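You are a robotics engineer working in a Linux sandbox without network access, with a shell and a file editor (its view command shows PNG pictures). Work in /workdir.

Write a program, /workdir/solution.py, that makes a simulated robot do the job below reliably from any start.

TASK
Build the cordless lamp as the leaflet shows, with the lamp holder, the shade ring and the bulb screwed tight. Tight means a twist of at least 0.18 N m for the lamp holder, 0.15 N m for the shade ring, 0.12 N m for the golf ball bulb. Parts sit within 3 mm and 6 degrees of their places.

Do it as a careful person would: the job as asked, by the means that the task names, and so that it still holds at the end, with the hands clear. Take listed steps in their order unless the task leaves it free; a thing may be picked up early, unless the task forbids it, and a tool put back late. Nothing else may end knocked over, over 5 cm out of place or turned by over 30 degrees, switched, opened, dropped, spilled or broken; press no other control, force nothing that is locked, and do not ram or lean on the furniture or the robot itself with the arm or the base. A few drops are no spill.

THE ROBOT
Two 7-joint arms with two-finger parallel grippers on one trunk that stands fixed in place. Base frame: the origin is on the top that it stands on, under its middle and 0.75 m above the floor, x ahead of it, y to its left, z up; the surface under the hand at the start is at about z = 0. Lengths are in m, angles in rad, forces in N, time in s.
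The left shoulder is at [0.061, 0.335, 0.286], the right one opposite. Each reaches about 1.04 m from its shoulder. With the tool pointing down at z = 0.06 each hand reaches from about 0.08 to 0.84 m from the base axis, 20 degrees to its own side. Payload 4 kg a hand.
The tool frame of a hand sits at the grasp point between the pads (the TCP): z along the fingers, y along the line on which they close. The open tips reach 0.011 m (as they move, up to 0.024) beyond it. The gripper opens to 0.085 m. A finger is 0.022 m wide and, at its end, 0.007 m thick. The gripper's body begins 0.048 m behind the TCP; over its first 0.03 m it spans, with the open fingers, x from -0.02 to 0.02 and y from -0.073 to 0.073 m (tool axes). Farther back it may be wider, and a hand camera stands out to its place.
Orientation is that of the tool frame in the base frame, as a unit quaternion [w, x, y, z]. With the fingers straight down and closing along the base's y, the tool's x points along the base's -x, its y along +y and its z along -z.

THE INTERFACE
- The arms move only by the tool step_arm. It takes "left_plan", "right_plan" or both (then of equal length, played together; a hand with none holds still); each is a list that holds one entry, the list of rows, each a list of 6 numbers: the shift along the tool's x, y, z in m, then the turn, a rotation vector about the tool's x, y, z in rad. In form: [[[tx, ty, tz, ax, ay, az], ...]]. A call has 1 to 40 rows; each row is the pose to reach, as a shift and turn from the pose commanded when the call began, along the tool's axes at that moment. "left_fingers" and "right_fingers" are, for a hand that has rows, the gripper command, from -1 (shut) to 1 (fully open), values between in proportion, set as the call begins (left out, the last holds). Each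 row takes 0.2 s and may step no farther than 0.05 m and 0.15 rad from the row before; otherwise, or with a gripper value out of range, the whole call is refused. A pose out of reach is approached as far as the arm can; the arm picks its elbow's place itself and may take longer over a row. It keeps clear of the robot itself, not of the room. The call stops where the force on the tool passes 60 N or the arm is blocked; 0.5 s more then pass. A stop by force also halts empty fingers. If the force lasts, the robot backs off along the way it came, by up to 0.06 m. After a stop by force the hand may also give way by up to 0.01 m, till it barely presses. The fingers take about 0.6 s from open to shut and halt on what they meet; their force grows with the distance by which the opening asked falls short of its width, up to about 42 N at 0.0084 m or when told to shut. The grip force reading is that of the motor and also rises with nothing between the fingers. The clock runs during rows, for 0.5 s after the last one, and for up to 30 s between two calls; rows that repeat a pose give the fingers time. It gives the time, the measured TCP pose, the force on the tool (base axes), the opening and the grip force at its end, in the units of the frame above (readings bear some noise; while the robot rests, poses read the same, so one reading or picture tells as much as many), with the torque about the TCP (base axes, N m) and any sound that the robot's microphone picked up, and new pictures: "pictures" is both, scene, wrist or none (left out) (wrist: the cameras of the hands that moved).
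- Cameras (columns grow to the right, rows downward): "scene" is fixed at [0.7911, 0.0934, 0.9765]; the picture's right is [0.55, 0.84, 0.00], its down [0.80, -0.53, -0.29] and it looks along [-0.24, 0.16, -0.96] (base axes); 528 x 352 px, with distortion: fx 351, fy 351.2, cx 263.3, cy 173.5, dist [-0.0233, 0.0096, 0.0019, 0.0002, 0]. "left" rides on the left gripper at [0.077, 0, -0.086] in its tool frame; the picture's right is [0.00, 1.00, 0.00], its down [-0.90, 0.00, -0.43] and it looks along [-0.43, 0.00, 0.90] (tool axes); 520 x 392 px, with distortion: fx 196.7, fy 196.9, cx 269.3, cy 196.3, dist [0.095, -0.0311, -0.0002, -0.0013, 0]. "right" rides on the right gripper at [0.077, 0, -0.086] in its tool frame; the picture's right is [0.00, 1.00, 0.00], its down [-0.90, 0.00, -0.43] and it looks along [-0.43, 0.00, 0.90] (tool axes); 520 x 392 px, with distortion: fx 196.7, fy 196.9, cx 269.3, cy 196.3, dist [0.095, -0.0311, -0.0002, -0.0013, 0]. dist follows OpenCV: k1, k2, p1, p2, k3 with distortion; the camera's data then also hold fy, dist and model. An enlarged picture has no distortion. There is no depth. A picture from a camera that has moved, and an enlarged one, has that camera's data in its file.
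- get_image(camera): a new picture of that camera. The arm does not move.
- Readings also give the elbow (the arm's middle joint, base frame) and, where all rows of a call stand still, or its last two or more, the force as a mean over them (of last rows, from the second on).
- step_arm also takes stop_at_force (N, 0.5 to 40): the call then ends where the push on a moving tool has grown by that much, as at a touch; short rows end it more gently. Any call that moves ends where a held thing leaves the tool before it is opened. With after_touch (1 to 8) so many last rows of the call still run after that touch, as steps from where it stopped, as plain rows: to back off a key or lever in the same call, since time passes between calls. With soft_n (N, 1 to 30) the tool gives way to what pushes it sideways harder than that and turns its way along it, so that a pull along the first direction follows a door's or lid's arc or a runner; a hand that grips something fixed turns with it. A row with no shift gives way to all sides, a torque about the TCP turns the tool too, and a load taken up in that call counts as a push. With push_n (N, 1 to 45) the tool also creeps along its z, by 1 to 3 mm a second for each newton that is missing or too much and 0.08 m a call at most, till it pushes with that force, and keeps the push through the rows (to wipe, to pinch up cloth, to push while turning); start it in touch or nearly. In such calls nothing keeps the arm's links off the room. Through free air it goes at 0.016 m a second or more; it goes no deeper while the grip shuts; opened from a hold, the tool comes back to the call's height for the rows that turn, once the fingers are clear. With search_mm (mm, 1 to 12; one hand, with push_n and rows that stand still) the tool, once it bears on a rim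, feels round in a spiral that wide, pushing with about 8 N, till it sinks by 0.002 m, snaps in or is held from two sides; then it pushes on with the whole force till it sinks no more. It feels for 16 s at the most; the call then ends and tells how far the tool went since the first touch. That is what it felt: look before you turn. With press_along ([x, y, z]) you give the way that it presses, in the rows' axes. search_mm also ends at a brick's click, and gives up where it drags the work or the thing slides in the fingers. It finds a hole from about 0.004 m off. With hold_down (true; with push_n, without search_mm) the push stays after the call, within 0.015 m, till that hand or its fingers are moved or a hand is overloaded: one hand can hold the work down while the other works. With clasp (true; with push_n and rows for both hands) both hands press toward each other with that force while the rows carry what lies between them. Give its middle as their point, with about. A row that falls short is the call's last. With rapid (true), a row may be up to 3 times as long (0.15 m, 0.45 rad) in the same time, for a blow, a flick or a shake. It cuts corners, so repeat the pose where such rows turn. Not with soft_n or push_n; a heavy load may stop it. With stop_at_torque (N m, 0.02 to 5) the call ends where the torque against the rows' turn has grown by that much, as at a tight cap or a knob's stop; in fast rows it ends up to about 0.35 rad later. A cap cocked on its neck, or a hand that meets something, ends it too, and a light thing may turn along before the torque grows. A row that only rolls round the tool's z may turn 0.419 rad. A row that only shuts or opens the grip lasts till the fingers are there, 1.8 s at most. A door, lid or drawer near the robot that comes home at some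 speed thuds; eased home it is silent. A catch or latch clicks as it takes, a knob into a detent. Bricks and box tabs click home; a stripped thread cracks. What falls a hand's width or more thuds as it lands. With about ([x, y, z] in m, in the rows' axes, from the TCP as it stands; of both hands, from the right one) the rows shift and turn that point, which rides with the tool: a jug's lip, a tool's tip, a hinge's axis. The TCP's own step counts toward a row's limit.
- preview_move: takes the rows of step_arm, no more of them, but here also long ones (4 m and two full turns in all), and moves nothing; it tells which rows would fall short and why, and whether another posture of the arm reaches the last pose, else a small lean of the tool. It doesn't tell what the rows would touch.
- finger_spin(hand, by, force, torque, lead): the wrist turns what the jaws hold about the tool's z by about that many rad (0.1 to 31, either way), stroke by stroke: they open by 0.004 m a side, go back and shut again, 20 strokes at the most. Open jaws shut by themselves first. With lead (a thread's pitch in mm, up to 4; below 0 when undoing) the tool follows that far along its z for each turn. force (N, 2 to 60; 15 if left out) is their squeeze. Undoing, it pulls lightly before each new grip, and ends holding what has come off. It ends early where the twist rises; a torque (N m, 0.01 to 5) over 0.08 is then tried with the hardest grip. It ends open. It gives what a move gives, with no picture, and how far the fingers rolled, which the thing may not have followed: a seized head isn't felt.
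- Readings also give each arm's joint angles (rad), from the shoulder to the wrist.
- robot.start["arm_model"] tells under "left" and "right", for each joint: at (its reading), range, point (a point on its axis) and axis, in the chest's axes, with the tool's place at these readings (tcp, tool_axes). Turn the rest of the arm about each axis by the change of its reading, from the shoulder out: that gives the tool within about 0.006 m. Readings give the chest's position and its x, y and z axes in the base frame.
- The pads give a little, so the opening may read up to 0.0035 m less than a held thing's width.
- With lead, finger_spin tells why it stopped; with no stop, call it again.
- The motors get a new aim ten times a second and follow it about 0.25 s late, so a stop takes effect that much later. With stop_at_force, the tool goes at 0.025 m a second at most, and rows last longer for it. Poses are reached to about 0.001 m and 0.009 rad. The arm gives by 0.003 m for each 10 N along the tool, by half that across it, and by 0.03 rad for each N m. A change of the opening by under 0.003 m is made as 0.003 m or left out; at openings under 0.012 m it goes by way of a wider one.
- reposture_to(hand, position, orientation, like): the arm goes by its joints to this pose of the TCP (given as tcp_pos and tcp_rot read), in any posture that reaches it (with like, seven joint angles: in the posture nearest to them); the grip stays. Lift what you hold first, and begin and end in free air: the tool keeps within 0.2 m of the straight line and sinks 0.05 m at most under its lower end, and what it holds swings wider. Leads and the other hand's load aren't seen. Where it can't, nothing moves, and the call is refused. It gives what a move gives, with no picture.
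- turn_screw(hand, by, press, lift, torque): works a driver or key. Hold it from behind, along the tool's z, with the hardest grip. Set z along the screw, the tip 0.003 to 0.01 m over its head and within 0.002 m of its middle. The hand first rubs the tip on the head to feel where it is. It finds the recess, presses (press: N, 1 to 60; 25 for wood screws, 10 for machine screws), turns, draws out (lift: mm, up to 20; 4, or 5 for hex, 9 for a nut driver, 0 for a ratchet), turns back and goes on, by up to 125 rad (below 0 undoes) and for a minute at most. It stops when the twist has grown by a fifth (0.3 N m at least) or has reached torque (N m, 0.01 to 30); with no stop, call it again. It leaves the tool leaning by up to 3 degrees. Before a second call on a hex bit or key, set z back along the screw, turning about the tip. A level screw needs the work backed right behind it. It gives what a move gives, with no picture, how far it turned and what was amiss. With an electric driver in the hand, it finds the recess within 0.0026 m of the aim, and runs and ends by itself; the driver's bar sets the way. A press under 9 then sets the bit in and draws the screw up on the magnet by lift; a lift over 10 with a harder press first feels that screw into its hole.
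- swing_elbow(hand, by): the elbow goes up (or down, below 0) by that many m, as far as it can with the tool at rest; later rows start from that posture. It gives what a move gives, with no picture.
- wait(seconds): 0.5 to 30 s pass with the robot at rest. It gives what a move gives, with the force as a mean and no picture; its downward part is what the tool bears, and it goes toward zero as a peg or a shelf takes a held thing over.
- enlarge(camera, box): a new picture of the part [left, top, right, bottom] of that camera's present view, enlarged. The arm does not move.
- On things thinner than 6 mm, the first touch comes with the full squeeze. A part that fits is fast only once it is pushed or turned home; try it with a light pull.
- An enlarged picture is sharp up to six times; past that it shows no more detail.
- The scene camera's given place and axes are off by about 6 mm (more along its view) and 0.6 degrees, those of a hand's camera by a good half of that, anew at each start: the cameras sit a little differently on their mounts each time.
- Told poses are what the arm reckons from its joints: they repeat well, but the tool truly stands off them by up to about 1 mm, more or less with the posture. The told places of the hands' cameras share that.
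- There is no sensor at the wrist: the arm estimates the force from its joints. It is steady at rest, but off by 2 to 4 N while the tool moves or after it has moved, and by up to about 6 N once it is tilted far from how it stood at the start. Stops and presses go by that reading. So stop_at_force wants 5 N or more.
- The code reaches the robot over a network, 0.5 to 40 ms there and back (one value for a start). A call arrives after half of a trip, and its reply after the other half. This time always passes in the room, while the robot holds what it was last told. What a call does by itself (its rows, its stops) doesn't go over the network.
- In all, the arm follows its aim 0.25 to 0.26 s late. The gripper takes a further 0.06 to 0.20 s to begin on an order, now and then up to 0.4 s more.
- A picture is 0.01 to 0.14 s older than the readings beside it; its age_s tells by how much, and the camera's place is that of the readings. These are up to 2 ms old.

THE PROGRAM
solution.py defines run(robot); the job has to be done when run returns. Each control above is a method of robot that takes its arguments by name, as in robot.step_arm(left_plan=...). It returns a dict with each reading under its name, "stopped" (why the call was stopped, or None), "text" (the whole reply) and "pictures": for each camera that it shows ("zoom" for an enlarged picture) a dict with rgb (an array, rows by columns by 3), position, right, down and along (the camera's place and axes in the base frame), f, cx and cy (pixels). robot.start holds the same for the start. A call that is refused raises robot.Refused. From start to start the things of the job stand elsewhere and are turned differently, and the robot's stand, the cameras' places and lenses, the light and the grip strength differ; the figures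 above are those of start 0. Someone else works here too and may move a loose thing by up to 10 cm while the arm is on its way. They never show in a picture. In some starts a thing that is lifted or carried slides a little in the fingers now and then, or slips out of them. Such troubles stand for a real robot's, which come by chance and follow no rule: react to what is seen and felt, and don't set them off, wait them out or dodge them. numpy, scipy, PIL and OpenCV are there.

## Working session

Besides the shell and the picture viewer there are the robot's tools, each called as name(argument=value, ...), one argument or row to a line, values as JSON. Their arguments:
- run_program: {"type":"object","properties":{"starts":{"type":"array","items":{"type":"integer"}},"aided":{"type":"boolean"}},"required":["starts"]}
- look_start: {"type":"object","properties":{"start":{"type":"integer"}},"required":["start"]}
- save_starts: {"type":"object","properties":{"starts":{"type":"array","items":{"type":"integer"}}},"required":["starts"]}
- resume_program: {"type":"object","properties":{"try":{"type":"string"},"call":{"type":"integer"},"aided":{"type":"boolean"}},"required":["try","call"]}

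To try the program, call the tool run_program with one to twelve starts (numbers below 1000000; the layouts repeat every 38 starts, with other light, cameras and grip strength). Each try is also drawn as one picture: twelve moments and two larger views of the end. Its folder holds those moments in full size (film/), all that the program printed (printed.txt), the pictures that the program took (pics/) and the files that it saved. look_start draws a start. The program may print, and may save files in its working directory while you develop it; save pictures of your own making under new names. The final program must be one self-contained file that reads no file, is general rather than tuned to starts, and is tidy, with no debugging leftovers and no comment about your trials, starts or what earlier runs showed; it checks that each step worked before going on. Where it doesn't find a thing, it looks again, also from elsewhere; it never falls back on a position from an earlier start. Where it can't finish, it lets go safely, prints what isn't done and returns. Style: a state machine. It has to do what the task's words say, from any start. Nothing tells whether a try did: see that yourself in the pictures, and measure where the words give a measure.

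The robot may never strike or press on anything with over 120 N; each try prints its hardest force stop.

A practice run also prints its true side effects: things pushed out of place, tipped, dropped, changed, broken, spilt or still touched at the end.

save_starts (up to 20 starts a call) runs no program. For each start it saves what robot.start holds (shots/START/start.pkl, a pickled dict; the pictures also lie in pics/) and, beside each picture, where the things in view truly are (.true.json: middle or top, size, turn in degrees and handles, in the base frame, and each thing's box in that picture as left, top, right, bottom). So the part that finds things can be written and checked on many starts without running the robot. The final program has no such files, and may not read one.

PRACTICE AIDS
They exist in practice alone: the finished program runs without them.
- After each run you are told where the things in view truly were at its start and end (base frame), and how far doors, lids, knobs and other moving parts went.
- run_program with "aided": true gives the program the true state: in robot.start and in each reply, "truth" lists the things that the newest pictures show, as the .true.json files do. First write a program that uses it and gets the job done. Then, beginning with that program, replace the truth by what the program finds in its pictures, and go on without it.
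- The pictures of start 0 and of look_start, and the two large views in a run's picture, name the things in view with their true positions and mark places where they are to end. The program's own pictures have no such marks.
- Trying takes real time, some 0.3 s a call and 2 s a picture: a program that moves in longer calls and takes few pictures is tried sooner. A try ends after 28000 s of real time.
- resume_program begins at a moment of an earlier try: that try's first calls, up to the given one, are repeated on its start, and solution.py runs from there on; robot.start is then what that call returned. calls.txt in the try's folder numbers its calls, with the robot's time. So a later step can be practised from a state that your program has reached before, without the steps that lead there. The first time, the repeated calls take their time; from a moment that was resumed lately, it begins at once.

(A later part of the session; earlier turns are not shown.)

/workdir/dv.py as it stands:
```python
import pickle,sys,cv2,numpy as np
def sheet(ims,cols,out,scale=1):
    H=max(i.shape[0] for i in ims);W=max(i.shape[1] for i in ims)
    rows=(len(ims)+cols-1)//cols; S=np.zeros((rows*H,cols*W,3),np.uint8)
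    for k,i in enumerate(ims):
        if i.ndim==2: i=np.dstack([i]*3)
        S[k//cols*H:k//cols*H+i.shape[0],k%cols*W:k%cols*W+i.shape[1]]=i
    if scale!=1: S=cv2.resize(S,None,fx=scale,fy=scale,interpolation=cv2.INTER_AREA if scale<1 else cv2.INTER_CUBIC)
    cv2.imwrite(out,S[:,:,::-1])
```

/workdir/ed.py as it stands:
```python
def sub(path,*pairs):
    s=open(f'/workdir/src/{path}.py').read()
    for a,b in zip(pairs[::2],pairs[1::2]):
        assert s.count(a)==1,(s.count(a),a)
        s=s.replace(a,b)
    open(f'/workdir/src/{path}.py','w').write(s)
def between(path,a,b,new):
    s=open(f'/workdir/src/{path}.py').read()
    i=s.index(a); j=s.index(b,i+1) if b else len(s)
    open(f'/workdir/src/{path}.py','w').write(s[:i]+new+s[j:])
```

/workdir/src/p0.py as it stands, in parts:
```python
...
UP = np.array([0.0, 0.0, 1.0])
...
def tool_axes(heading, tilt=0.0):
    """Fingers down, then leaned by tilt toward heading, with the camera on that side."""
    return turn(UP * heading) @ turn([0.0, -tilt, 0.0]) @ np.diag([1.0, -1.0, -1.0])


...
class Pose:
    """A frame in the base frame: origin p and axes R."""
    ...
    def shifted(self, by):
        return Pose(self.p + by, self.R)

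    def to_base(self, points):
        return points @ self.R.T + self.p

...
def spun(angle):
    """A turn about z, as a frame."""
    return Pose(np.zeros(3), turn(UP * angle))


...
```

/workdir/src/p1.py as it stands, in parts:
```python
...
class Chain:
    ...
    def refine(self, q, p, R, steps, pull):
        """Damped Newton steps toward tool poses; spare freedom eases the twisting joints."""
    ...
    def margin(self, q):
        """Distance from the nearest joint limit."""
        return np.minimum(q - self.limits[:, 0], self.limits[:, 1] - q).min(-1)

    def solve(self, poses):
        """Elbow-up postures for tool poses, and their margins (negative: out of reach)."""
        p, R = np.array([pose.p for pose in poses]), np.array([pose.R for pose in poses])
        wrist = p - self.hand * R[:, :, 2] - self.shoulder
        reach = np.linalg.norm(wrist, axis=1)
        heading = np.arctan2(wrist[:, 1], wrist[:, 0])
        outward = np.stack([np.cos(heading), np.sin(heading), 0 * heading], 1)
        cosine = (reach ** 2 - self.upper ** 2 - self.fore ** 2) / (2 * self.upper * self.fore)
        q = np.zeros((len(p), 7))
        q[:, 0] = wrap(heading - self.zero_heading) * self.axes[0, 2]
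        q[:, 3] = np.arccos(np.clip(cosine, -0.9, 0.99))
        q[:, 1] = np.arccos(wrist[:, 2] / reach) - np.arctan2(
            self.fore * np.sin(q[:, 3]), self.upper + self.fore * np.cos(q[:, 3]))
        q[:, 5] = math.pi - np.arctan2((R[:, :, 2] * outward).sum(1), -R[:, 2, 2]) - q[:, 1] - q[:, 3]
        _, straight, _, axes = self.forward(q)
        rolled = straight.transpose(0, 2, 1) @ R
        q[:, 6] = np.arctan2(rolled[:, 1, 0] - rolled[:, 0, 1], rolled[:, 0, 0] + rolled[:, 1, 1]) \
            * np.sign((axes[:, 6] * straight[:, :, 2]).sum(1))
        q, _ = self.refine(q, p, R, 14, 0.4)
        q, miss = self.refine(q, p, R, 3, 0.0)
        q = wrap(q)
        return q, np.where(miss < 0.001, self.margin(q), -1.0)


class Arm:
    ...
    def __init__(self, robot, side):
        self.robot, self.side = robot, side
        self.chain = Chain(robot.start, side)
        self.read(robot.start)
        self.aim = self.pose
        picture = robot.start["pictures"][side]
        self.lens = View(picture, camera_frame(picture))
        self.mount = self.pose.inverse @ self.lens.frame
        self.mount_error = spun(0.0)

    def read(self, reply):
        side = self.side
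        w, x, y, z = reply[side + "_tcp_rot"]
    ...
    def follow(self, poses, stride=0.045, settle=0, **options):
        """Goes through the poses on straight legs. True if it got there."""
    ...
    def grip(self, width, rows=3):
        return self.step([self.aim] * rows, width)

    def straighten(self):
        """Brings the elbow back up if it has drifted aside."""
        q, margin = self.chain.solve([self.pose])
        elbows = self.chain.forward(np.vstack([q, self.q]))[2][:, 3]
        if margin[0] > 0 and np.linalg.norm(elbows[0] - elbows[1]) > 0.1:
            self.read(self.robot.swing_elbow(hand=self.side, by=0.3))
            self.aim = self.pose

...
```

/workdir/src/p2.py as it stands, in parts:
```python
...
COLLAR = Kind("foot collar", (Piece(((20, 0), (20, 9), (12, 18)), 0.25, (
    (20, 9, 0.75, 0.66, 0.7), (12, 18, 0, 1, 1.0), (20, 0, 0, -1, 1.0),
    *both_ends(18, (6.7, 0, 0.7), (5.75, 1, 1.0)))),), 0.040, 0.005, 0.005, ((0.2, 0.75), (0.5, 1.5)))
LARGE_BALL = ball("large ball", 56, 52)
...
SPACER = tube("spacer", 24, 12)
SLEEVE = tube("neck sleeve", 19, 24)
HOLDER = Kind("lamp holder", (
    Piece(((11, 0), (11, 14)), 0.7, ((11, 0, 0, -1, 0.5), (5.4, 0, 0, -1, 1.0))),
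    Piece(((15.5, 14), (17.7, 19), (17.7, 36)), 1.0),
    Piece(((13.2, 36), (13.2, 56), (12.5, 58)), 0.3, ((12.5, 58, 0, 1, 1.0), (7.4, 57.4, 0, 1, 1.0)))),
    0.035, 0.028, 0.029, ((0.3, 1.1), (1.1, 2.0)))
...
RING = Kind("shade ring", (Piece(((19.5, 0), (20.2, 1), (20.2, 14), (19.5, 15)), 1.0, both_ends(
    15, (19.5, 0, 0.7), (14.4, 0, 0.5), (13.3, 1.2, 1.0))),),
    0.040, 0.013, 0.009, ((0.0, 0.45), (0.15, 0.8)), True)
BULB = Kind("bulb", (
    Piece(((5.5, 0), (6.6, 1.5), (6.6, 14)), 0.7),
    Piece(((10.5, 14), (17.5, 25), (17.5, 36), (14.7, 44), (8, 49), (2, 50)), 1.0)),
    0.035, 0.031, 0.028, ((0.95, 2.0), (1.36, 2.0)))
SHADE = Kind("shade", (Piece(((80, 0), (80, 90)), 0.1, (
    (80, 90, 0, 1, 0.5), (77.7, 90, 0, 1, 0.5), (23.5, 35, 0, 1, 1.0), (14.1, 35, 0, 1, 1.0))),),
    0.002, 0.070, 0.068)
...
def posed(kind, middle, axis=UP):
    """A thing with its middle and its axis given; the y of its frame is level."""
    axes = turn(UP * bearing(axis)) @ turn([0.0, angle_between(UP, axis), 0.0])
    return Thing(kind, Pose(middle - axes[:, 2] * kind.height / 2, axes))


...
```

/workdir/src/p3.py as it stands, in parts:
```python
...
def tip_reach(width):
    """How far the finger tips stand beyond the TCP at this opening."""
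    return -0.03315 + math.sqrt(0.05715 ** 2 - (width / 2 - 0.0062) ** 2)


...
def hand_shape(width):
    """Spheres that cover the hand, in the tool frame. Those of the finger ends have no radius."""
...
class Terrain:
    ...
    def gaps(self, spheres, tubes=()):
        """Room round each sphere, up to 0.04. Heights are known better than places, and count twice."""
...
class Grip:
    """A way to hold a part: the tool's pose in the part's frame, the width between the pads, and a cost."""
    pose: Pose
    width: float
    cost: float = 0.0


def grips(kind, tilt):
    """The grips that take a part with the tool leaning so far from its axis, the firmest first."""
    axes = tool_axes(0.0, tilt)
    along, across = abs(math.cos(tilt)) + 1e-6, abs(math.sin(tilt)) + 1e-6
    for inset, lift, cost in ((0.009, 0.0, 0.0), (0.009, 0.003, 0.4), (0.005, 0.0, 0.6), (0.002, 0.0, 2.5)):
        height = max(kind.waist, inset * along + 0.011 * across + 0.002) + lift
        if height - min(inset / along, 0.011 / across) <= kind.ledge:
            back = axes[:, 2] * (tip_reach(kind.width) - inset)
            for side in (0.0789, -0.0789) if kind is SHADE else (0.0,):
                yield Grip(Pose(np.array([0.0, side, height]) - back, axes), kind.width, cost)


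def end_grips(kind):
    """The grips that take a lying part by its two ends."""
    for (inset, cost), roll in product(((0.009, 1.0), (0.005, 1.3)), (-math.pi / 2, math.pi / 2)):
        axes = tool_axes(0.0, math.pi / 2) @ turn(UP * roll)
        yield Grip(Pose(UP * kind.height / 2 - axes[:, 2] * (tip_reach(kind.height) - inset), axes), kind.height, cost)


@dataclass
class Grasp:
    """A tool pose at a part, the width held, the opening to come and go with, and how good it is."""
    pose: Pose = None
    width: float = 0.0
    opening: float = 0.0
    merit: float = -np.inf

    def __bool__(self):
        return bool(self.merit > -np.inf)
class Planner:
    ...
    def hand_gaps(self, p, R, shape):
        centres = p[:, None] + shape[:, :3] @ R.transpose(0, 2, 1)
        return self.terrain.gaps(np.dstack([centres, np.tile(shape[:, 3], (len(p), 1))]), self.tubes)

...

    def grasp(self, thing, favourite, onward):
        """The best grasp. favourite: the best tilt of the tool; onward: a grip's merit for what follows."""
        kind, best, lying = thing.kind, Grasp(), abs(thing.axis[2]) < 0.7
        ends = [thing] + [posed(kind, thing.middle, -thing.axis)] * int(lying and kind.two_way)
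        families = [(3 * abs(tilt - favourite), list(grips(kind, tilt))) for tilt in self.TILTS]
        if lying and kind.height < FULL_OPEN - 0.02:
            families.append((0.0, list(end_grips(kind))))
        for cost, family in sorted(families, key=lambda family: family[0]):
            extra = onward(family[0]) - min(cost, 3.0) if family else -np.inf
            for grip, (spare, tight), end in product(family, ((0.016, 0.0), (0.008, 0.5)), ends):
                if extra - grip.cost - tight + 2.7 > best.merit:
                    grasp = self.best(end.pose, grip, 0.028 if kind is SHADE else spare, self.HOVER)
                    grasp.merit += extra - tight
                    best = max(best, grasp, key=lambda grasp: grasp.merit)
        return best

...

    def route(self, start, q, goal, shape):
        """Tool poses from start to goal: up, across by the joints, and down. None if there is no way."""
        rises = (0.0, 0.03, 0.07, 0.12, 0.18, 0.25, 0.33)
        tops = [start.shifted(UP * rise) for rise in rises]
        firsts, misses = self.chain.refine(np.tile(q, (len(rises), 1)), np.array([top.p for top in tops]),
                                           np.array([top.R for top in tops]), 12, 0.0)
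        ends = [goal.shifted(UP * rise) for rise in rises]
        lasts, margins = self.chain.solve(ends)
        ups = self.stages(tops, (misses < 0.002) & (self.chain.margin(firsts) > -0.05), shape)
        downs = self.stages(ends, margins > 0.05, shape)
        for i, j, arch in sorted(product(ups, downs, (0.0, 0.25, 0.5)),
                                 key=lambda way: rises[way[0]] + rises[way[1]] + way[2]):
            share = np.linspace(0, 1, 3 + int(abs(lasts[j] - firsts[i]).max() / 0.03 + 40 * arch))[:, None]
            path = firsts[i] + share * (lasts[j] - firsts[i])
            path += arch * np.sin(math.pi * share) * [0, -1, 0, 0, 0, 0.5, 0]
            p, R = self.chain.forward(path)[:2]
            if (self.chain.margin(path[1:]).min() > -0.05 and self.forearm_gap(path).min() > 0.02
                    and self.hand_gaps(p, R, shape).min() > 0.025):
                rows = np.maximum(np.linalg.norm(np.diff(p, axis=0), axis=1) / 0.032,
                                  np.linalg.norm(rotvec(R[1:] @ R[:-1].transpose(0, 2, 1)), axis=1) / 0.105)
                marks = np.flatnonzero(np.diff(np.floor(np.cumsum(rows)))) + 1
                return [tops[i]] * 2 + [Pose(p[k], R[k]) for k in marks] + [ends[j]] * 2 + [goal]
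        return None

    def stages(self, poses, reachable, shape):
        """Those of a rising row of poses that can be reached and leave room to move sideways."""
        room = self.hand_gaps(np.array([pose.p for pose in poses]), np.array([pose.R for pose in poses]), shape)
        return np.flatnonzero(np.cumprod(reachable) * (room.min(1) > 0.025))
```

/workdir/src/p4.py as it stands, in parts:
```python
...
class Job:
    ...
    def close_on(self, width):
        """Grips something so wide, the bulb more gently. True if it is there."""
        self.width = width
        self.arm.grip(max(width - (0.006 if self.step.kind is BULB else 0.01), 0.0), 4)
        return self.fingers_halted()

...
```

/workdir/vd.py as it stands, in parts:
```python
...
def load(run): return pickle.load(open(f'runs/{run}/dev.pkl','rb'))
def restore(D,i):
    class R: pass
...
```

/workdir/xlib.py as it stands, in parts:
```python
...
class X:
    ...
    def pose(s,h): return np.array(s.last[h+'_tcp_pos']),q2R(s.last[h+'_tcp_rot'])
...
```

View /workdir/v/a.png

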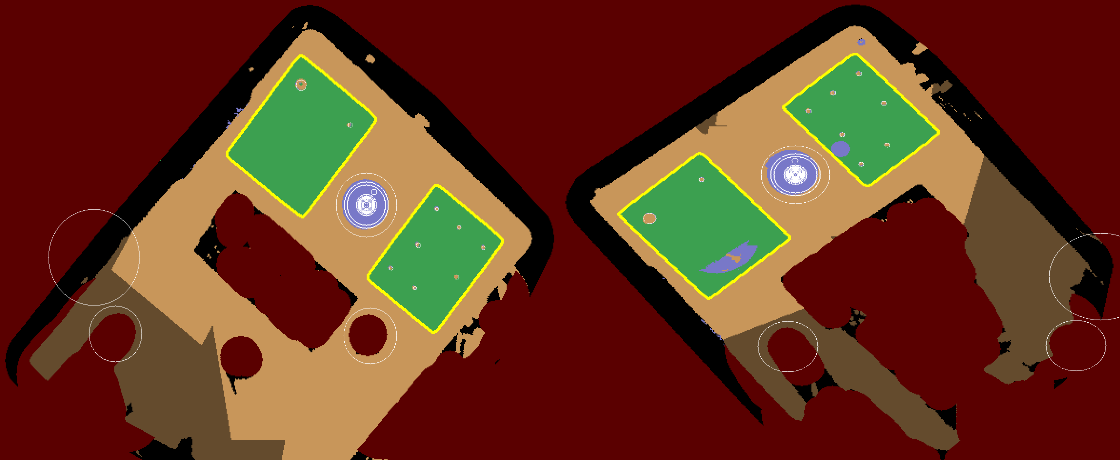

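```bash
cd /workdir && cat > t20.py <<'E'
from vd import *
D=load('021_start7'); j=restore(D,len(D['snap'])-2)
a,o=j.arms; C=[]
for x,y,az,el,lean in product((0.45,0.5,0.55,0.6),(0.0,0.06,0.12,0.18),(0,-0.25,-0.5,-0.75),(0,0.2),(0.4,0.6,0.8,1.0)):
    ax=np.array([-math.sin(az)*math.cos(el),math.cos(az)*math.cos(el),math.sin(el)])
    C.append(((x,y,az,el,lean),posed(BULB,np.array([x,y,0.46+0.2*el]),ax).pose@spun(-lean)))
M=np.full(len(C),9.); info=[]
for way,spin in ((1,0),(-1,math.pi)):
    q=None
    for t in np.radians(np.arange(100,-1,-5)):
        g=spun(spin)@next(grips(BULB,way*t)).pose; P=[b@g for _,b in C]
        if q is None: q,m=a.chain.solve(P); M=np.minimum(M,m); info.append(q.copy())
        q,miss=a.chain.refine(q,np.array([p.p for p in P]),np.array([p.R for p in P]),3,0.0)
        M=np.minimum.reduce([M,a.chain.margin(q),q[:,5]-0.2,np.where(miss<0.001,9,-1)])
    info.append(q.copy())
for back in (0.012,0.15):
    P=[b@spun(-math.pi/2).shifted(UP*-back) for _,b in C]
    q,m=o.chain.solve(P); M=np.minimum.reduce([M,m,q[:,5]-0.2])
info.append(q)
W=np.array([p.to_base(UP*-0.31) for p in P]); out=(W[:,0]-.5)*.68+(W[:,1]+.14)*-.73
for lim in (0.35,0.25,0.2,0.15,0.1):
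    for i in [i for i in np.argsort(-M) if out[i]<lim][:3]: print(lim,C[i][0],M[i].round(2),out[i].round(2),*[x[i].round(1) for x in info])
E
python3 t20.py
```

```text
0.35 (0.55, 0.0, 0, 0, 0.4) 0.2 0.29 [ 0.8  0.6  0.   0.6  0.4  1.8 -2.3] [-0.3  0.6 -0.5  1.6 -1.4  1.3 -0.6] [0.8 0.6 0.  0.6 0.4 1.8 0.9] [-0.3  0.6 -0.5  1.6 -1.4  1.3  2.6] [-0.3  0.6  0.   1.5 -1.4  1.8  1. ]
0.35 (0.55, 0.0, 0, 0, 0.6) 0.2 0.29 [ 0.9  0.4  0.   0.9  0.6  1.5 -2.5] [-0.2  0.6 -0.3  1.6 -1.5  1.4 -0.4] [0.9 0.4 0.  0.9 0.6 1.5 0.7] [-0.2  0.6 -0.3  1.6 -1.5  1.4  2.8] [-0.3  0.6  0.   1.5 -1.4  1.8  1.2]
0.35 (0.6, 0.0, 0, 0, 0.6) 0.2 0.32 [ 0.8  0.5  0.   0.8  0.5  1.5 -2.4] [-0.4  0.8 -0.7  1.4 -1.2  1.2 -0.5] [0.8 0.5 0.  0.8 0.5 1.5 0.8] [-0.4  0.8 -0.7  1.4 -1.2  1.2  2.6] [-0.3  0.7  0.   1.3 -1.5  1.8  1.1]
0.25 (0.45, 0.0, 0, 0, 0.4) 0.18 0.22 [ 1.   0.4  0.   0.9  0.4  1.7 -2.5] [ 0.2  0.4  0.2  1.9 -1.6  1.7 -0.4] [1.  0.4 0.  0.9 0.4 1.7 0.7] [ 0.2  0.4  0.2  1.9 -1.6  1.7  2.7] [-0.4  0.4  0.   1.8 -1.3  1.9  1.2]
0.25 (0.45, 0.0, 0, 0, 0.6) 0.15 0.22 [ 1.1  0.3  0.   1.2  0.6  1.5 -2.7] [ 0.5  0.4  0.6  2.  -1.7  1.8 -0.2] [1.1 0.3 0.  1.2 0.6 1.5 0.5] [ 0.5  0.4  0.6  2.  -1.7  1.8  2.9] [-0.4  0.4  0.   1.8 -1.3  1.9  1.4]
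0.25 (0.45, 0.0, 0, 0, 0.8) 0.05 0.22 [ 1.2  0.2  0.   1.4  0.8  1.4 -2.9] [ 2.3 -1.2  1.4  2.  -0.3  0.4 -0.9] [1.2 0.2 0.  1.4 0.8 1.4 0.3] [ 2.3 -1.2  1.4  2.  -0.3  0.4  2.2] [-0.4  0.4  0.   1.8 -1.3  1.9  1.6]
0.2 (0.5, 0.12, -0.75, 0, 1.0) -1.09 -0.16 [ 0.4 -0.2  0.1  2.  -0.4  0.4 -0.9] [ 0.1  1.   0.4  0.7 -1.7  2.5 -0.3] [ 0.4 -0.2  0.1  2.  -0.4  0.4  2.2] [ 0.1  1.   0.4  0.7 -1.7  2.5  2.8] [ 0.7 -0.1  0.   2.6  0.1 -0.9 -0.7]
0.2 (0.5, 0.12, -0.75, 0, 0.8) -1.09 -0.16 [ 0.4 -0.1  0.   1.8 -0.2  0.7 -1.2] [-0.   1.   0.1  0.7 -1.5  2.4 -0.5] [ 0.4 -0.1  0.   1.8 -0.2  0.7  2. ] [-0.   1.   0.1  0.7 -1.5  2.4  2.6] [ 0.7 -0.1  0.   2.6  0.1 -0.9 -0.9]
0.2 (0.45, 0.12, -0.75, 0, 0.8) -1.09 -0.19 [ 0.5 -0.3  0.   1.9 -0.1  0.7 -1.3] [ 0.1  0.9  0.5  1.1 -1.5  2.5 -0.3] [ 0.5 -0.3  0.   1.9 -0.1  0.7  1.8] [ 0.1  0.9  0.5  1.1 -1.5  2.5  2.9] [ 1.  -0.2 -0.   2.6 -0.2 -0.9 -0.6]
0.15 (0.5, 0.12, -0.75, 0, 1.0) -1.09 -0.16 [ 0.4 -0.2  0.1  2.  -0.4  0.4 -0.9] [ 0.1  1.   0.4  0.7 -1.7  2.5 -0.3] [ 0.4 -0.2  0.1  2.  -0.4  0.4  2.2] [ 0.1  1.   0.4  0.7 -1.7  2.5  2.8] [ 0.7 -0.1  0.   2.6  0.1 -0.9 -0.7]
0.15 (0.5, 0.12, -0.75, 0, 0.8) -1.09 -0.16 [ 0.4 -0.1  0.   1.8 -0.2  0.7 -1.2] [-0.   1.   0.1  0.7 -1.5  2.4 -0.5] [ 0.4 -0.1  0.   1.8 -0.2  0.7  2. ] [-0.   1.   0.1  0.7 -1.5  2.4  2.6] [ 0.7 -0.1  0.   2.6  0.1 -0.9 -0.9]
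0.15 (0.45, 0.12, -0.75, 0, 0.8) -1.09 -0.19 [ 0.5 -0.3  0.   1.9 -0.1  0.7 -1.3] [ 0.1  0.9  0.5  1.1 -1.5  2.5 -0.3] [ 0.5 -0.3  0.   1.9 -0.1  0.7  1.8] [ 0.1  0.9  0.5  1.1 -1.5  2.5  2.9] [ 1.  -0.2 -0.   2.6 -0.2 -0.9 -0.6]
0.1 (0.5, 0.12, -0.75, 0, 1.0) -1.09 -0.16 [ 0.4 -0.2  0.1  2.  -0.4  0.4 -0.9] [ 0.1  1.   0.4  0.7 -1.7  2.5 -0.3] [ 0.4 -0.2  0.1  2.  -0.4  0.4  2.2] [ 0.1  1.   0.4  0.7 -1.7  2.5  2.8] [ 0.7 -0.1  0.   2.6  0.1 -0.9 -0.7]
0.1 (0.5, 0.12, -0.75, 0, 0.8) -1.09 -0.16 [ 0.4 -0.1  0.   1.8 -0.2  0.7 -1.2] [-0.   1.   0.1  0.7 -1.5  2.4 -0.5] [ 0.4 -0.1  0.   1.8 -0.2  0.7  2. ] [-0.   1.   0.1  0.7 -1.5  2.4  2.6] [ 0.7 -0.1  0.   2.6  0.1 -0.9 -0.9]
0.1 (0.45, 0.12, -0.75, 0, 0.8) -1.09 -0.19 [ 0.5 -0.3  0.   1.9 -0.1  0.7 -1.3] [ 0.1  0.9  0.5  1.1 -1.5  2.5 -0.3] [ 0.5 -0.3  0.   1.9 -0.1  0.7  1.8] [ 0.1  0.9  0.5  1.1 -1.5  2.5  2.9] [ 1.  -0.2 -0.   2.6 -0.2 -0.9 -0.6]
```

```bash
cd /workdir && cat >> t20.py <<'E'
print('--', np.isnan(M).sum(), (M>0).sum(), len(M))
for i,(c,_) in enumerate(C):
    if c[0] in (0.5,0.6) and c[3]==0 and c[4]==0.6 and c[2] in (0,-.25): print(c,M[i].round(2),out[i].round(2),*[x[i].round(1) for x in (info[0],info[1],info[4])])
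E
python3 t20.py | sed -n '/^--/,$p'
```

```text
-- 0 11 512
(0.5, 0.0, 0, 0, 0.6) 0.2 0.25 [ 1.   0.4  0.   1.1  0.6  1.5 -2.6] [ 0.1  0.5  0.1  1.8 -1.6  1.6 -0.3] [-0.3  0.5  0.   1.7 -1.4  1.8  1.3]
(0.5, 0.0, -0.25, 0, 0.6) -1.61 0.16 [ 0.9  0.3  0.   1.2  0.5  1.3 -2.3] [-0.   0.6 -0.1  1.5 -1.4  1.7 -0.4] [-0.4  0.3  0.   2.1 -1.5  1.7  1.4]
(0.5, 0.06, 0, 0, 0.6) -1.7 0.21 [ 0.9  0.2  0.   1.2  0.6  1.4 -2.5] [ 0.1  0.5  0.4  1.8 -1.6  1.8 -0.3] [-0.2  0.5  0.   1.7 -1.4  1.7  1.3]
(0.5, 0.06, -0.25, 0, 0.6) -1.77 0.12 [ 0.8  0.1  0.   1.4  0.5  1.2 -2.3] [-0.   0.6  0.1  1.5 -1.4  1.9 -0.4] [-0.3  0.3 -0.   2.1  1.6 -1.6 -1.7]
(0.5, 0.12, 0, 0, 0.6) -1.59 0.16 [ 0.8  0.1  0.   1.4  0.6  1.3 -2.5] [ 0.1  0.6  0.5  1.7 -1.5  2.  -0.3] [-0.1  0.5  0.   1.8 -1.5  1.6  1.3]
(0.5, 0.12, -0.25, 0, 0.6) -1.64 0.07 [ 0.7  0.   0.   1.5  0.4  1.2 -2.2] [-0.   0.7  0.3  1.4 -1.4  2.1 -0.4] [-0.1  0.3 -0.   2.1  1.4 -1.4 -1.7]
(0.5, 0.18, 0, 0, 0.6) -1.73 0.12 [ 0.7  0.   0.   1.5  0.5  1.3 -2.3] [ 0.   0.6  0.6  1.7 -1.5  2.2 -0.3] [ 0.1  0.5  0.   1.8  1.5 -1.5 -1.9]
(0.5, 0.18, -0.25, 0, 0.6) -1.52 0.03 [ 0.5 -0.  -0.   1.6  0.4  1.1 -2. ] [-0.1  0.7  0.4  1.4 -1.4  2.2 -0.4] [ 0.1  0.3 -0.   2.1  1.3 -1.3 -1.7]
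(0.6, 0.0, 0, 0, 0.6) 0.2 0.32 [ 0.8  0.5  0.   0.8  0.5  1.5 -2.4] [-0.4  0.8 -0.7  1.4 -1.2  1.2 -0.5] [-0.3  0.7  0.   1.3 -1.5  1.8  1.1]
(0.6, 0.0, -0.25, 0, 0.6) -1.59 0.23 [ 0.8  0.4  0.   1.   0.4  1.3 -2.1] [-0.2  1.  -0.7  1.  -1.   1.5 -0.7] [-0.3  0.5  0.   1.8 -1.5  1.6  1.3]
(0.6, 0.06, 0, 0, 0.6) -1.71 0.28 [ 0.7  0.4  0.   1.   0.5  1.4 -2.3] [-0.4  0.7 -0.5  1.4 -1.3  1.4 -0.5] [-0.2  0.7  0.   1.4 -1.5  1.7  1.1]
(0.6, 0.06, -0.25, 0, 0.6) -1.72 0.18 [ 0.7  0.3  0.   1.1  0.4  1.2 -2.1] [-0.3  0.9 -0.5  1.  -1.1  1.7 -0.7] [-0.2  0.5  0.   1.8  1.5 -1.5 -1.8]
(0.6, 0.12, 0, 0, 0.6) -1.61 0.23 [ 0.6  0.3  0.   1.1  0.5  1.3 -2.3] [-0.4  0.7 -0.3  1.3 -1.3  1.6 -0.5] [-0.   0.7  0.   1.4 -1.6  1.6  1.1]
(0.6, 0.12, -0.25, 0, 0.6) -1.62 0.14 [ 0.6  0.2  0.   1.2  0.4  1.2 -2. ] [-0.3  0.9 -0.4  0.9 -1.2  1.8 -0.7] [-0.   0.4  0.   1.8  1.4 -1.4 -1.8]
(0.6, 0.18, 0, 0, 0.6) -1.74 0.19 [ 0.5  0.2  0.   1.2  0.5  1.2 -2.2] [-0.4  0.8 -0.2  1.3 -1.3  1.8 -0.5] [ 0.1  0.7  0.   1.4  1.5 -1.5 -2. ]
(0.6, 0.18, -0.25, 0, 0.6) -1.51 0.1 [ 0.4  0.2  0.   1.3  0.3  1.1 -1.8] [-0.4  1.  -0.3  0.9 -1.2  2.  -0.7] [ 0.1  0.5 -0.   1.8  1.3 -1.3 -1.8]
```

```bash
cd /workdir && python3 - <<'E'
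from ed import *
sub('p1','''        q, _ = self.refine(q, p, R, 14, 0.4)
''','''        q, _ = self.refine(q, p, R, 14, 0.4)
        flipped = (q[:, 5] < 0) & (abs(q[:, 4]) > 1.0)
        q[flipped, 4:] = q[flipped, 4:] * [1, -1, 1] + [math.pi, 0.0, math.pi]
''')
E
python3 t20.py | cut -c1-230; python3 -c "
from vd import *
j=restore(load('021_start7'),0); print(j.arm.chain.limits.T)"
```

```text
0.35 (0.45, 0.18, 0, 0, 0.6) 0.52 0.09 [ 0.8 -0.1 -0.   1.6  0.6  1.3 -2.4] [ 1.9 -1.   1.7  1.8 -0.7  1.1 -0.7] [ 0.8 -0.1 -0.   1.6  0.6  1.3  0.7] [ 1.9 -1.   1.7  1.8 -0.7  1.1  2.5] [ 0.1  0.4 -0.   1.9 -1.6  1.5  1.4]
0.35 (0.5, 0.18, 0, 0, 0.8) 0.43 0.12 [ 0.7 -0.1 -0.   1.7  0.7  1.1 -2.6] [ 2.  -1.2  1.5  1.7 -0.3  1.  -0.9] [ 0.7 -0.1 -0.   1.7  0.8  1.1  0.5] [ 2.  -1.2  1.5  1.7 -0.3  1.   2.3] [ 0.1  0.5  0.   1.8 -1.6  1.5  1.5]
0.35 (0.6, 0.06, -0.25, 0, 0.4) 0.41 0.18 [ 0.6  0.5  0.   0.8  0.3  1.6 -1.9] [-0.3  1.  -0.6  1.  -1.1  1.6 -0.9] [0.6 0.5 0.  0.8 0.3 1.6 1.2] [-0.3  1.  -0.6  1.  -1.1  1.6  2.2] [-0.2  0.5  0.   1.8 -1.6  1.5  1.1]
0.25 (0.45, 0.18, 0, 0, 0.6) 0.52 0.09 [ 0.8 -0.1 -0.   1.6  0.6  1.3 -2.4] [ 1.9 -1.   1.7  1.8 -0.7  1.1 -0.7] [ 0.8 -0.1 -0.   1.6  0.6  1.3  0.7] [ 1.9 -1.   1.7  1.8 -0.7  1.1  2.5] [ 0.1  0.4 -0.   1.9 -1.6  1.5  1.4]
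0.25 (0.5, 0.18, 0, 0, 0.8) 0.43 0.12 [ 0.7 -0.1 -0.   1.7  0.7  1.1 -2.6] [ 2.  -1.2  1.5  1.7 -0.3  1.  -0.9] [ 0.7 -0.1 -0.   1.7  0.8  1.1  0.5] [ 2.  -1.2  1.5  1.7 -0.3  1.   2.3] [ 0.1  0.5  0.   1.8 -1.6  1.5  1.5]
0.25 (0.6, 0.06, -0.25, 0, 0.4) 0.41 0.18 [ 0.6  0.5  0.   0.8  0.3  1.6 -1.9] [-0.3  1.  -0.6  1.  -1.1  1.6 -0.9] [0.6 0.5 0.  0.8 0.3 1.6 1.2] [-0.3  1.  -0.6  1.  -1.1  1.6  2.2] [-0.2  0.5  0.   1.8 -1.6  1.5  1.1]
0.2 (0.45, 0.18, 0, 0, 0.6) 0.52 0.09 [ 0.8 -0.1 -0.   1.6  0.6  1.3 -2.4] [ 1.9 -1.   1.7  1.8 -0.7  1.1 -0.7] [ 0.8 -0.1 -0.   1.6  0.6  1.3  0.7] [ 1.9 -1.   1.7  1.8 -0.7  1.1  2.5] [ 0.1  0.4 -0.   1.9 -1.6  1.5  1.4]
0.2 (0.5, 0.18, 0, 0, 0.8) 0.43 0.12 [ 0.7 -0.1 -0.   1.7  0.7  1.1 -2.6] [ 2.  -1.2  1.5  1.7 -0.3  1.  -0.9] [ 0.7 -0.1 -0.   1.7  0.8  1.1  0.5] [ 2.  -1.2  1.5  1.7 -0.3  1.   2.3] [ 0.1  0.5  0.   1.8 -1.6  1.5  1.5]
0.2 (0.6, 0.06, -0.25, 0, 0.4) 0.41 0.18 [ 0.6  0.5  0.   0.8  0.3  1.6 -1.9] [-0.3  1.  -0.6  1.  -1.1  1.6 -0.9] [0.6 0.5 0.  0.8 0.3 1.6 1.2] [-0.3  1.  -0.6  1.  -1.1  1.6  2.2] [-0.2  0.5  0.   1.8 -1.6  1.5  1.1]
0.15 (0.45, 0.18, 0, 0, 0.6) 0.52 0.09 [ 0.8 -0.1 -0.   1.6  0.6  1.3 -2.4] [ 1.9 -1.   1.7  1.8 -0.7  1.1 -0.7] [ 0.8 -0.1 -0.   1.6  0.6  1.3  0.7] [ 1.9 -1.   1.7  1.8 -0.7  1.1  2.5] [ 0.1  0.4 -0.   1.9 -1.6  1.5  1.4]
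0.15 (0.5, 0.18, 0, 0, 0.8) 0.43 0.12 [ 0.7 -0.1 -0.   1.7  0.7  1.1 -2.6] [ 2.  -1.2  1.5  1.7 -0.3  1.  -0.9] [ 0.7 -0.1 -0.   1.7  0.8  1.1  0.5] [ 2.  -1.2  1.5  1.7 -0.3  1.   2.3] [ 0.1  0.5  0.   1.8 -1.6  1.5  1.5]
0.15 (0.45, 0.12, 0, 0, 0.6) 0.4 0.13 [ 0.9  0.   0.   1.5  0.6  1.4 -2.5] [ 2.  -0.8  1.8  1.9 -0.9  1.1 -0.5] [0.9 0.  0.  1.5 0.6 1.4 0.6] [ 2.  -0.8  1.8  1.9 -0.9  1.1  2.6] [-0.1  0.4  0.   1.9 -1.5  1.6  1.4]
0.1 (0.45, 0.18, 0, 0, 0.6) 0.52 0.09 [ 0.8 -0.1 -0.   1.6  0.6  1.3 -2.4] [ 1.9 -1.   1.7  1.8 -0.7  1.1 -0.7] [ 0.8 -0.1 -0.   1.6  0.6  1.3  0.7] [ 1.9 -1.   1.7  1.8 -0.7  1.1  2.5] [ 0.1  0.4 -0.   1.9 -1.6  1.5  1.4]
0.1 (0.45, 0.18, 0, 0, 0.8) 0.35 0.09 [ 0.9 -0.1 -0.   1.8  0.8  1.2 -2.7] [ 2.  -1.5  1.1  1.8  0.1  0.9 -1.3] [ 0.9 -0.1 -0.   1.8  0.8  1.2  0.4] [ 2.  -1.5  1.1  1.8  0.1  0.9  1.8] [ 0.1  0.4 -0.   1.9 -1.6  1.5  1.6]
0.1 (0.45, 0.18, 0, 0.2, 0.8) 0.33 0.08 [ 1.  -0.1 -0.   1.6  0.9  1.4 -2.6] [ 2.  -1.2  1.2  1.7 -0.   1.1 -1.3] [ 1.  -0.1 -0.   1.6  0.9  1.4  0.5] [ 2.  -1.2  1.2  1.7 -0.   1.1  1.9] [ 0.1  0.5  0.1  2.  -1.8  1.7  1.7]
-- 0 142 512
(0.5, 0.0, 0, 0, 0.6) 0.2 0.25 [ 1.   0.4  0.   1.1  0.6  1.5 -2.6] [ 0.1  0.5  0.1  1.8 -1.6  1.6 -0.3] [-0.3  0.5  0.   1.7 -1.4  1.8  1.3]
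(0.5, 0.0, -0.25, 0, 0.6) 0.31 0.16 [ 0.9  0.3  0.   1.2  0.5  1.3 -2.3] [-0.   0.6 -0.1  1.5 -1.4  1.7 -0.4] [-0.4  0.3  0.   2.1 -1.5  1.7  1.4]
(0.5, 0.06, 0, 0, 0.6) 0.2 0.21 [ 0.9  0.2  0.   1.2  0.6  1.4 -2.5] [ 0.1  0.5  0.4  1.8 -1.6  1.8 -0.3] [-0.2  0.5  0.   1.7 -1.4  1.7  1.3]
(0.5, 0.06, -0.25, 0, 0.6) 0.11 0.12 [ 0.8  0.1  0.   1.4  0.5  1.2 -2.3] [-0.   0.6  0.1  1.5 -1.4  1.9 -0.4] [-0.3  0.3 -0.   2.1 -1.6  1.6  1.4]
(0.5, 0.12, 0, 0, 0.6) 0.01 0.16 [ 0.8  0.1  0.   1.4  0.6  1.3 -2.5] [ 0.1  0.6  0.5  1.7 -1.5  2.  -0.3] [-0.1  0.5  0.   1.8 -1.5  1.6  1.3]
(0.5, 0.12, -0.25, 0, 0.6) -0.06 0.07 [ 0.7  0.   0.   1.5  0.4  1.2 -2.2] [-0.   0.7  0.3  1.4 -1.4  2.1 -0.4] [-0.1  0.3 -0.   2.1 -1.7  1.4  1.4]
(0.5, 0.18, 0, 0, 0.6) -0.14 0.12 [ 0.7  0.   0.   1.5  0.5  1.3 -2.3] [ 0.   0.6  0.6  1.7 -1.5  2.2 -0.3] [ 0.1  0.5  0.   1.8 -1.6  1.5  1.3]
(0.5, 0.18, -0.25, 0, 0.6) -0.19 0.03 [ 0.5 -0.  -0.   1.6  0.4  1.1 -2. ] [-0.1  0.7  0.4  1.4 -1.4  2.2 -0.4] [ 0.1  0.3 -0.   2.1 -1.9  1.3  1.5]
(0.6, 0.0, 0, 0, 0.6) 0.2 0.32 [ 0.8  0.5  0.   0.8  0.5  1.5 -2.4] [-0.4  0.8 -0.7  1.4 -1.2  1.2 -0.5] [-0.3  0.7  0.   1.3 -1.5  1.8  1.1]
(0.6, 0.0, -0.25, 0, 0.6) 0.41 0.23 [ 0.8  0.4  0.   1.   0.4  1.3 -2.1] [-0.2  1.  -0.7  1.  -1.   1.5 -0.7] [-0.3  0.5  0.   1.8 -1.5  1.6  1.3]
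(0.6, 0.06, 0, 0, 0.6) 0.3 0.28 [ 0.7  0.4  0.   1.   0.5  1.4 -2.3] [-0.4  0.7 -0.5  1.4 -1.3  1.4 -0.5] [-0.2  0.7  0.   1.4 -1.5  1.7  1.1]
(0.6, 0.06, -0.25, 0, 0.6) 0.37 0.18 [ 0.7  0.3  0.   1.1  0.4  1.2 -2.1] [-0.3  0.9 -0.5  1.  -1.1  1.7 -0.7] [-0.2  0.5  0.   1.8 -1.6  1.5  1.3]
(0.6, 0.12, 0, 0, 0.6) 0.39 0.23 [ 0.6  0.3  0.   1.1  0.5  1.3 -2.3] [-0.4  0.7 -0.3  1.3 -1.3  1.6 -0.5] [-0.   0.7  0.   1.4 -1.6  1.6  1.1]
(0.6, 0.12, -0.25, 0, 0.6) 0.22 0.14 [ 0.6  0.2  0.   1.2  0.4  1.2 -2. ] [-0.3  0.9 -0.4  0.9 -1.2  1.8 -0.7] [-0.   0.4  0.   1.8 -1.7  1.4  1.3]
(0.6, 0.18, 0, 0, 0.6) 0.28 0.19 [ 0.5  0.2  0.   1.2  0.5  1.2 -2.2] [-0.4  0.8 -0.2  1.3 -1.3  1.8 -0.5] [ 0.1  0.7  0.   1.4 -1.6  1.5  1.1]
(0.6, 0.18, -0.25, 0, 0.6) 0.09 0.1 [ 0.4  0.2  0.   1.3  0.3  1.1 -1.8] [-0.4  1.  -0.3  0.9 -1.2  2.  -0.7] [ 0.1  0.5 -0.   1.8 -1.8  1.3  1.3]
[[-3.05 -2.2  -3.05  0.25 -3.05 -2.04 -3.05]
 [ 3.05  2.2   3.05  2.53  3.05  2.04  3.05]]
```

```bash
cd /workdir && cp -r src old/src_021 && python3 - <<'E'
from ed import *
# ---- p1
sub('p1','''        self.mount_error = spun(0.0)

    def read''','''        self.mount_error = spun(0.0)
        self.gauge = 0.0  # the width of what the fingers last closed on

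    def read''',
'''    def straighten(self):''','''    def close_on(self, width, squeeze):
        """Grips something so wide by asking for an opening that is less by squeeze. True if it is there."""
        self.gauge = width
        self.grip(max(width - squeeze, 0.0), 4)
        return self.gripping()

    def gripping(self):
        return max(self.gauge - 0.0042, 0.0003) < self.width < self.gauge + 0.004

    def feel_to(self, goal, stride):
        """Goes to a pose, so far each row, unless it touches something. True if it got there."""
        return self.follow([goal], stride, stop_at_force=7)

    def straighten(self):''')
# ---- p3
between('p3','''    cost: float = 0.0


def grips''','def end_grips','''    cost: float = 0.0

    @property
    def tilt(self):
        """How far the tool leans from the part's axis; positive with the camera toward the part's top."""
        return math.atan2(self.pose.R[2, 0], -self.pose.R[2, 2])

    @property
    def passable(self):
        """Whether it leaves a bulb's cap free for the other hand."""
        return self.width == BULB.width and -1.66 < self.tilt < 1.85


def grips(kind, tilt):
    """The grips that take a part with the tool leaning so far from its axis, the firmest first."""
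    axes = tool_axes(0.0, tilt)
    along, across = abs(math.cos(tilt)) + 1e-6, abs(math.sin(tilt)) + 1e-6
    if kind is SHADE:
        places = ((0.0, 0.0789), (0.0, -0.0789))
    else:
        places = ((0.0, 0.0),) + ((0.007, 0.0), (-0.007, 0.0)) * (across < 0.1)
    for (x, y), (inset, lift, cost) in product(places, (
            (0.009, 0.0, 0.0), (0.009, 0.003, 0.4), (0.005, 0.0, 0.6), (0.005, 0.02, 1.2), (0.002, 0.0, 2.5))):
        lowest = max(kind.waist, inset * along + 0.011 * across + 0.002)
        highest = kind.ledge + min(inset / along, 0.011 / across)
        if lowest <= highest:
            pads = np.array([x, y, min(lowest + lift, highest)])
            yield Grip(Pose(pads - axes[:, 2] * (tip_reach(kind.width) - inset), axes), kind.width, cost + 200 * abs(x))


''')
sub('p3','''    def grasp(self, thing, favourite, onward):
        """The best grasp. favourite: the best tilt of the tool; onward: a grip's merit for what follows."""''',
'''    def grasp(self, thing, favourites, onward):
        """The best grasp. favourites: the best tilts of the tool; onward: a grip's merit for what follows."""''',
'3 * abs(tilt - favourite), list','3 * abs(tilt - np.array(favourites)).min(), list',
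'''    def route(self, start, q, goal, shape):''','''    def route(self, start, q, goal, shape, room):''',
'''> -0.05), shape)
        downs = self.stages(ends, margins > 0.05, shape)''','''> -0.05), shape, room)
        downs = self.stages(ends, margins > 0.05, shape, room)''',
'''self.hand_gaps(p, R, shape).min() > 0.025):''','''self.hand_gaps(p, R, shape).min() > room):''',
'''    def stages(self, poses, reachable, shape):''','''    def stages(self, poses, reachable, shape, room):''',
'''        room = self.hand_gaps(np.array([pose.p for pose in poses]), np.array([pose.R for pose in poses]), shape)
        return np.flatnonzero(np.cumprod(reachable) * (room.min(1) > 0.025))''',
'''        gaps = self.hand_gaps(np.array([pose.p for pose in poses]), np.array([pose.R for pose in poses]), shape)
        return np.flatnonzero(np.cumprod(reachable) * (gaps.min(1) > room))''')
E
cat > t22.py <<'E'
from vd import *
from scipy.spatial.distance import cdist
H=hand_shape(0.045); Hc=spun(math.pi/2).shifted(UP*-0.013).to_base(H[:,:3])
for t in (-105,-100,-95,-90,-75,-50,0,50,75,90,100,106,112,120):
    g=next(grips(BULB,math.radians(t))); W=hand_shape(0.051); d=cdist(g.pose.to_base(W[:,:3]),Hc)-W[:,3:]-H[:,3]
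    i,k=np.unravel_index(d.argmin(),d.shape); far=d[W[:,3]>0]
    print(t, round(math.degrees(g.tilt)), (d.min()*1000).round(1), (W[i]*1000).round(), (H[k]*1000).round(), (far.min()*1000).round(1))
for k in (SLEEVE,SPACER,COLLAR,LARGE_BALL,HOLDER,RING,BULB,SHADE):
    for t in (0,50,90): print(k.name,t,[ (round(g.pose.to_base(UP*(tip_reach(k.width)-.005))[2]*1000), round(g.cost,1)) for g in grips(k,math.radians(t))][:6])
E
python3 t22.py
```

```text
-105 -105 9.4 [ 85.  -5. -94.   5.] [  6. -64. -70.   4.] 9.4
-100 -100 14.1 [ 13.  26. -17.   2.] [-11. -30.  22.   0.] 14.1
-95 -95 14.9 [ 13.  26. -17.   2.] [-11. -30.  22.   0.] 14.9
-90 -90 16.2 [ 13.  26. -17.   2.] [-11. -30.  22.   0.] 16.2
-75 -75 22.0 [ 13.  26. -17.   2.] [-11. -30.  22.   0.] 22.0
-50 -50 25.4 [11. 26.  8.  0.] [-11. -22.  22.   0.] 34.1
0 0 24.2 [11. 26. 21.  0.] [-11. -22.  22.   0.] 54.6
50 50 25.4 [-11.  26.   8.   0.] [-11.  22.  22.   0.] 34.1
75 75 22.0 [-13. -26. -17.   2.] [11. 30. 22.  0.] 22.0
90 90 16.2 [-13.  26. -17.   2.] [-11.  30.  22.   0.] 16.2
100 100 14.1 [-13. -26. -17.   2.] [11. 30. 22.  0.] 14.1
106 106 11.3 [-53.   5. -89.   5.] [ -6.  64. -35.   4.] 11.3
112 112 3.0 [-53.  -5. -89.   5.] [  6.  64. -47.   4.] 3.0
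120 120 -4.7 [-43.   5. -89.   5.] [ -6.  64. -47.   4.] -4.7
neck sleeve 0 [(8, 0.0), (11, 0.4), (12, 0.6), (23, 1.2), (15, 2.5), (8, 1.4)]
neck sleeve 50 [(14, 0.0), (17, 0.4), (14, 0.6), (26, 1.2), (14, 2.5)]
neck sleeve 90 [(13, 0.0), (16, 0.4), (13, 0.6), (29, 1.2), (13, 2.5)]
spacer 0 [(7, 0.0), (10, 0.4), (7, 0.6), (11, 1.2), (9, 2.5), (7, 1.4)]
spacer 50 [(14, 0.0), (17, 0.4), (14, 0.6), (14, 1.2)]
spacer 90 [(13, 0.0), (16, 0.4), (13, 0.6), (17, 1.2), (13, 2.5)]
foot collar 0 [(7, 0.0), (10, 0.4), (7, 0.6), (10, 1.2), (8, 2.5), (7, 1.4)]
foot collar 50 [(14, 0.0), (16, 0.4)]
foot collar 90 [(13, 0.0), (16, 0.4), (13, 0.6), (16, 1.2), (13, 2.5)]
large ball 0 [(22, 0.0), (25, 0.4), (26, 0.6), (27, 1.2), (22, 1.4), (25, 1.8)]
large ball 50 [(23, 0.0), (26, 0.4), (26, 0.6), (30, 1.2)]
large ball 90 [(26, 0.0), (29, 0.4), (26, 0.6), (33, 1.2), (26, 2.5)]
lamp holder 0 [(24, 0.0), (27, 0.4), (28, 0.6), (34, 1.2), (31, 2.5), (24, 1.4)]
lamp holder 50 [(25, 0.0), (28, 0.4), (28, 0.6), (37, 1.2), (30, 2.5)]
lamp holder 90 [(28, 0.0), (31, 0.4), (28, 0.6), (40, 1.2), (28, 2.5)]
shade ring 0 [(9, 0.0), (12, 0.4), (13, 0.6), (14, 1.2), (9, 1.4), (12, 1.8)]
shade ring 50 [(14, 0.0), (17, 0.4), (14, 0.6), (17, 1.2)]
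shade ring 90 [(13, 0.0), (16, 0.4), (13, 0.6), (20, 1.2), (13, 2.5)]
bulb 0 [(27, 0.0), (30, 0.4), (31, 0.6), (33, 1.2), (27, 1.4), (30, 1.8)]
bulb 50 [(28, 0.0), (31, 0.4), (31, 0.6), (36, 1.2), (33, 2.5)]
bulb 90 [(31, 0.0), (34, 0.4), (31, 0.6), (39, 1.2), (31, 2.5)]
shade 0 [(66, 0.0), (69, 0.4), (70, 0.6), (73, 1.2), (66, 0.0), (69, 0.4)]
shade 50 [(67, 0.0), (70, 0.4), (70, 0.6), (76, 1.2), (72, 2.5), (67, 0.0)]
shade 90 [(70, 0.0), (73, 0.4), (70, 0.6), (79, 1.2), (70, 2.5), (70, 0.0)]
```

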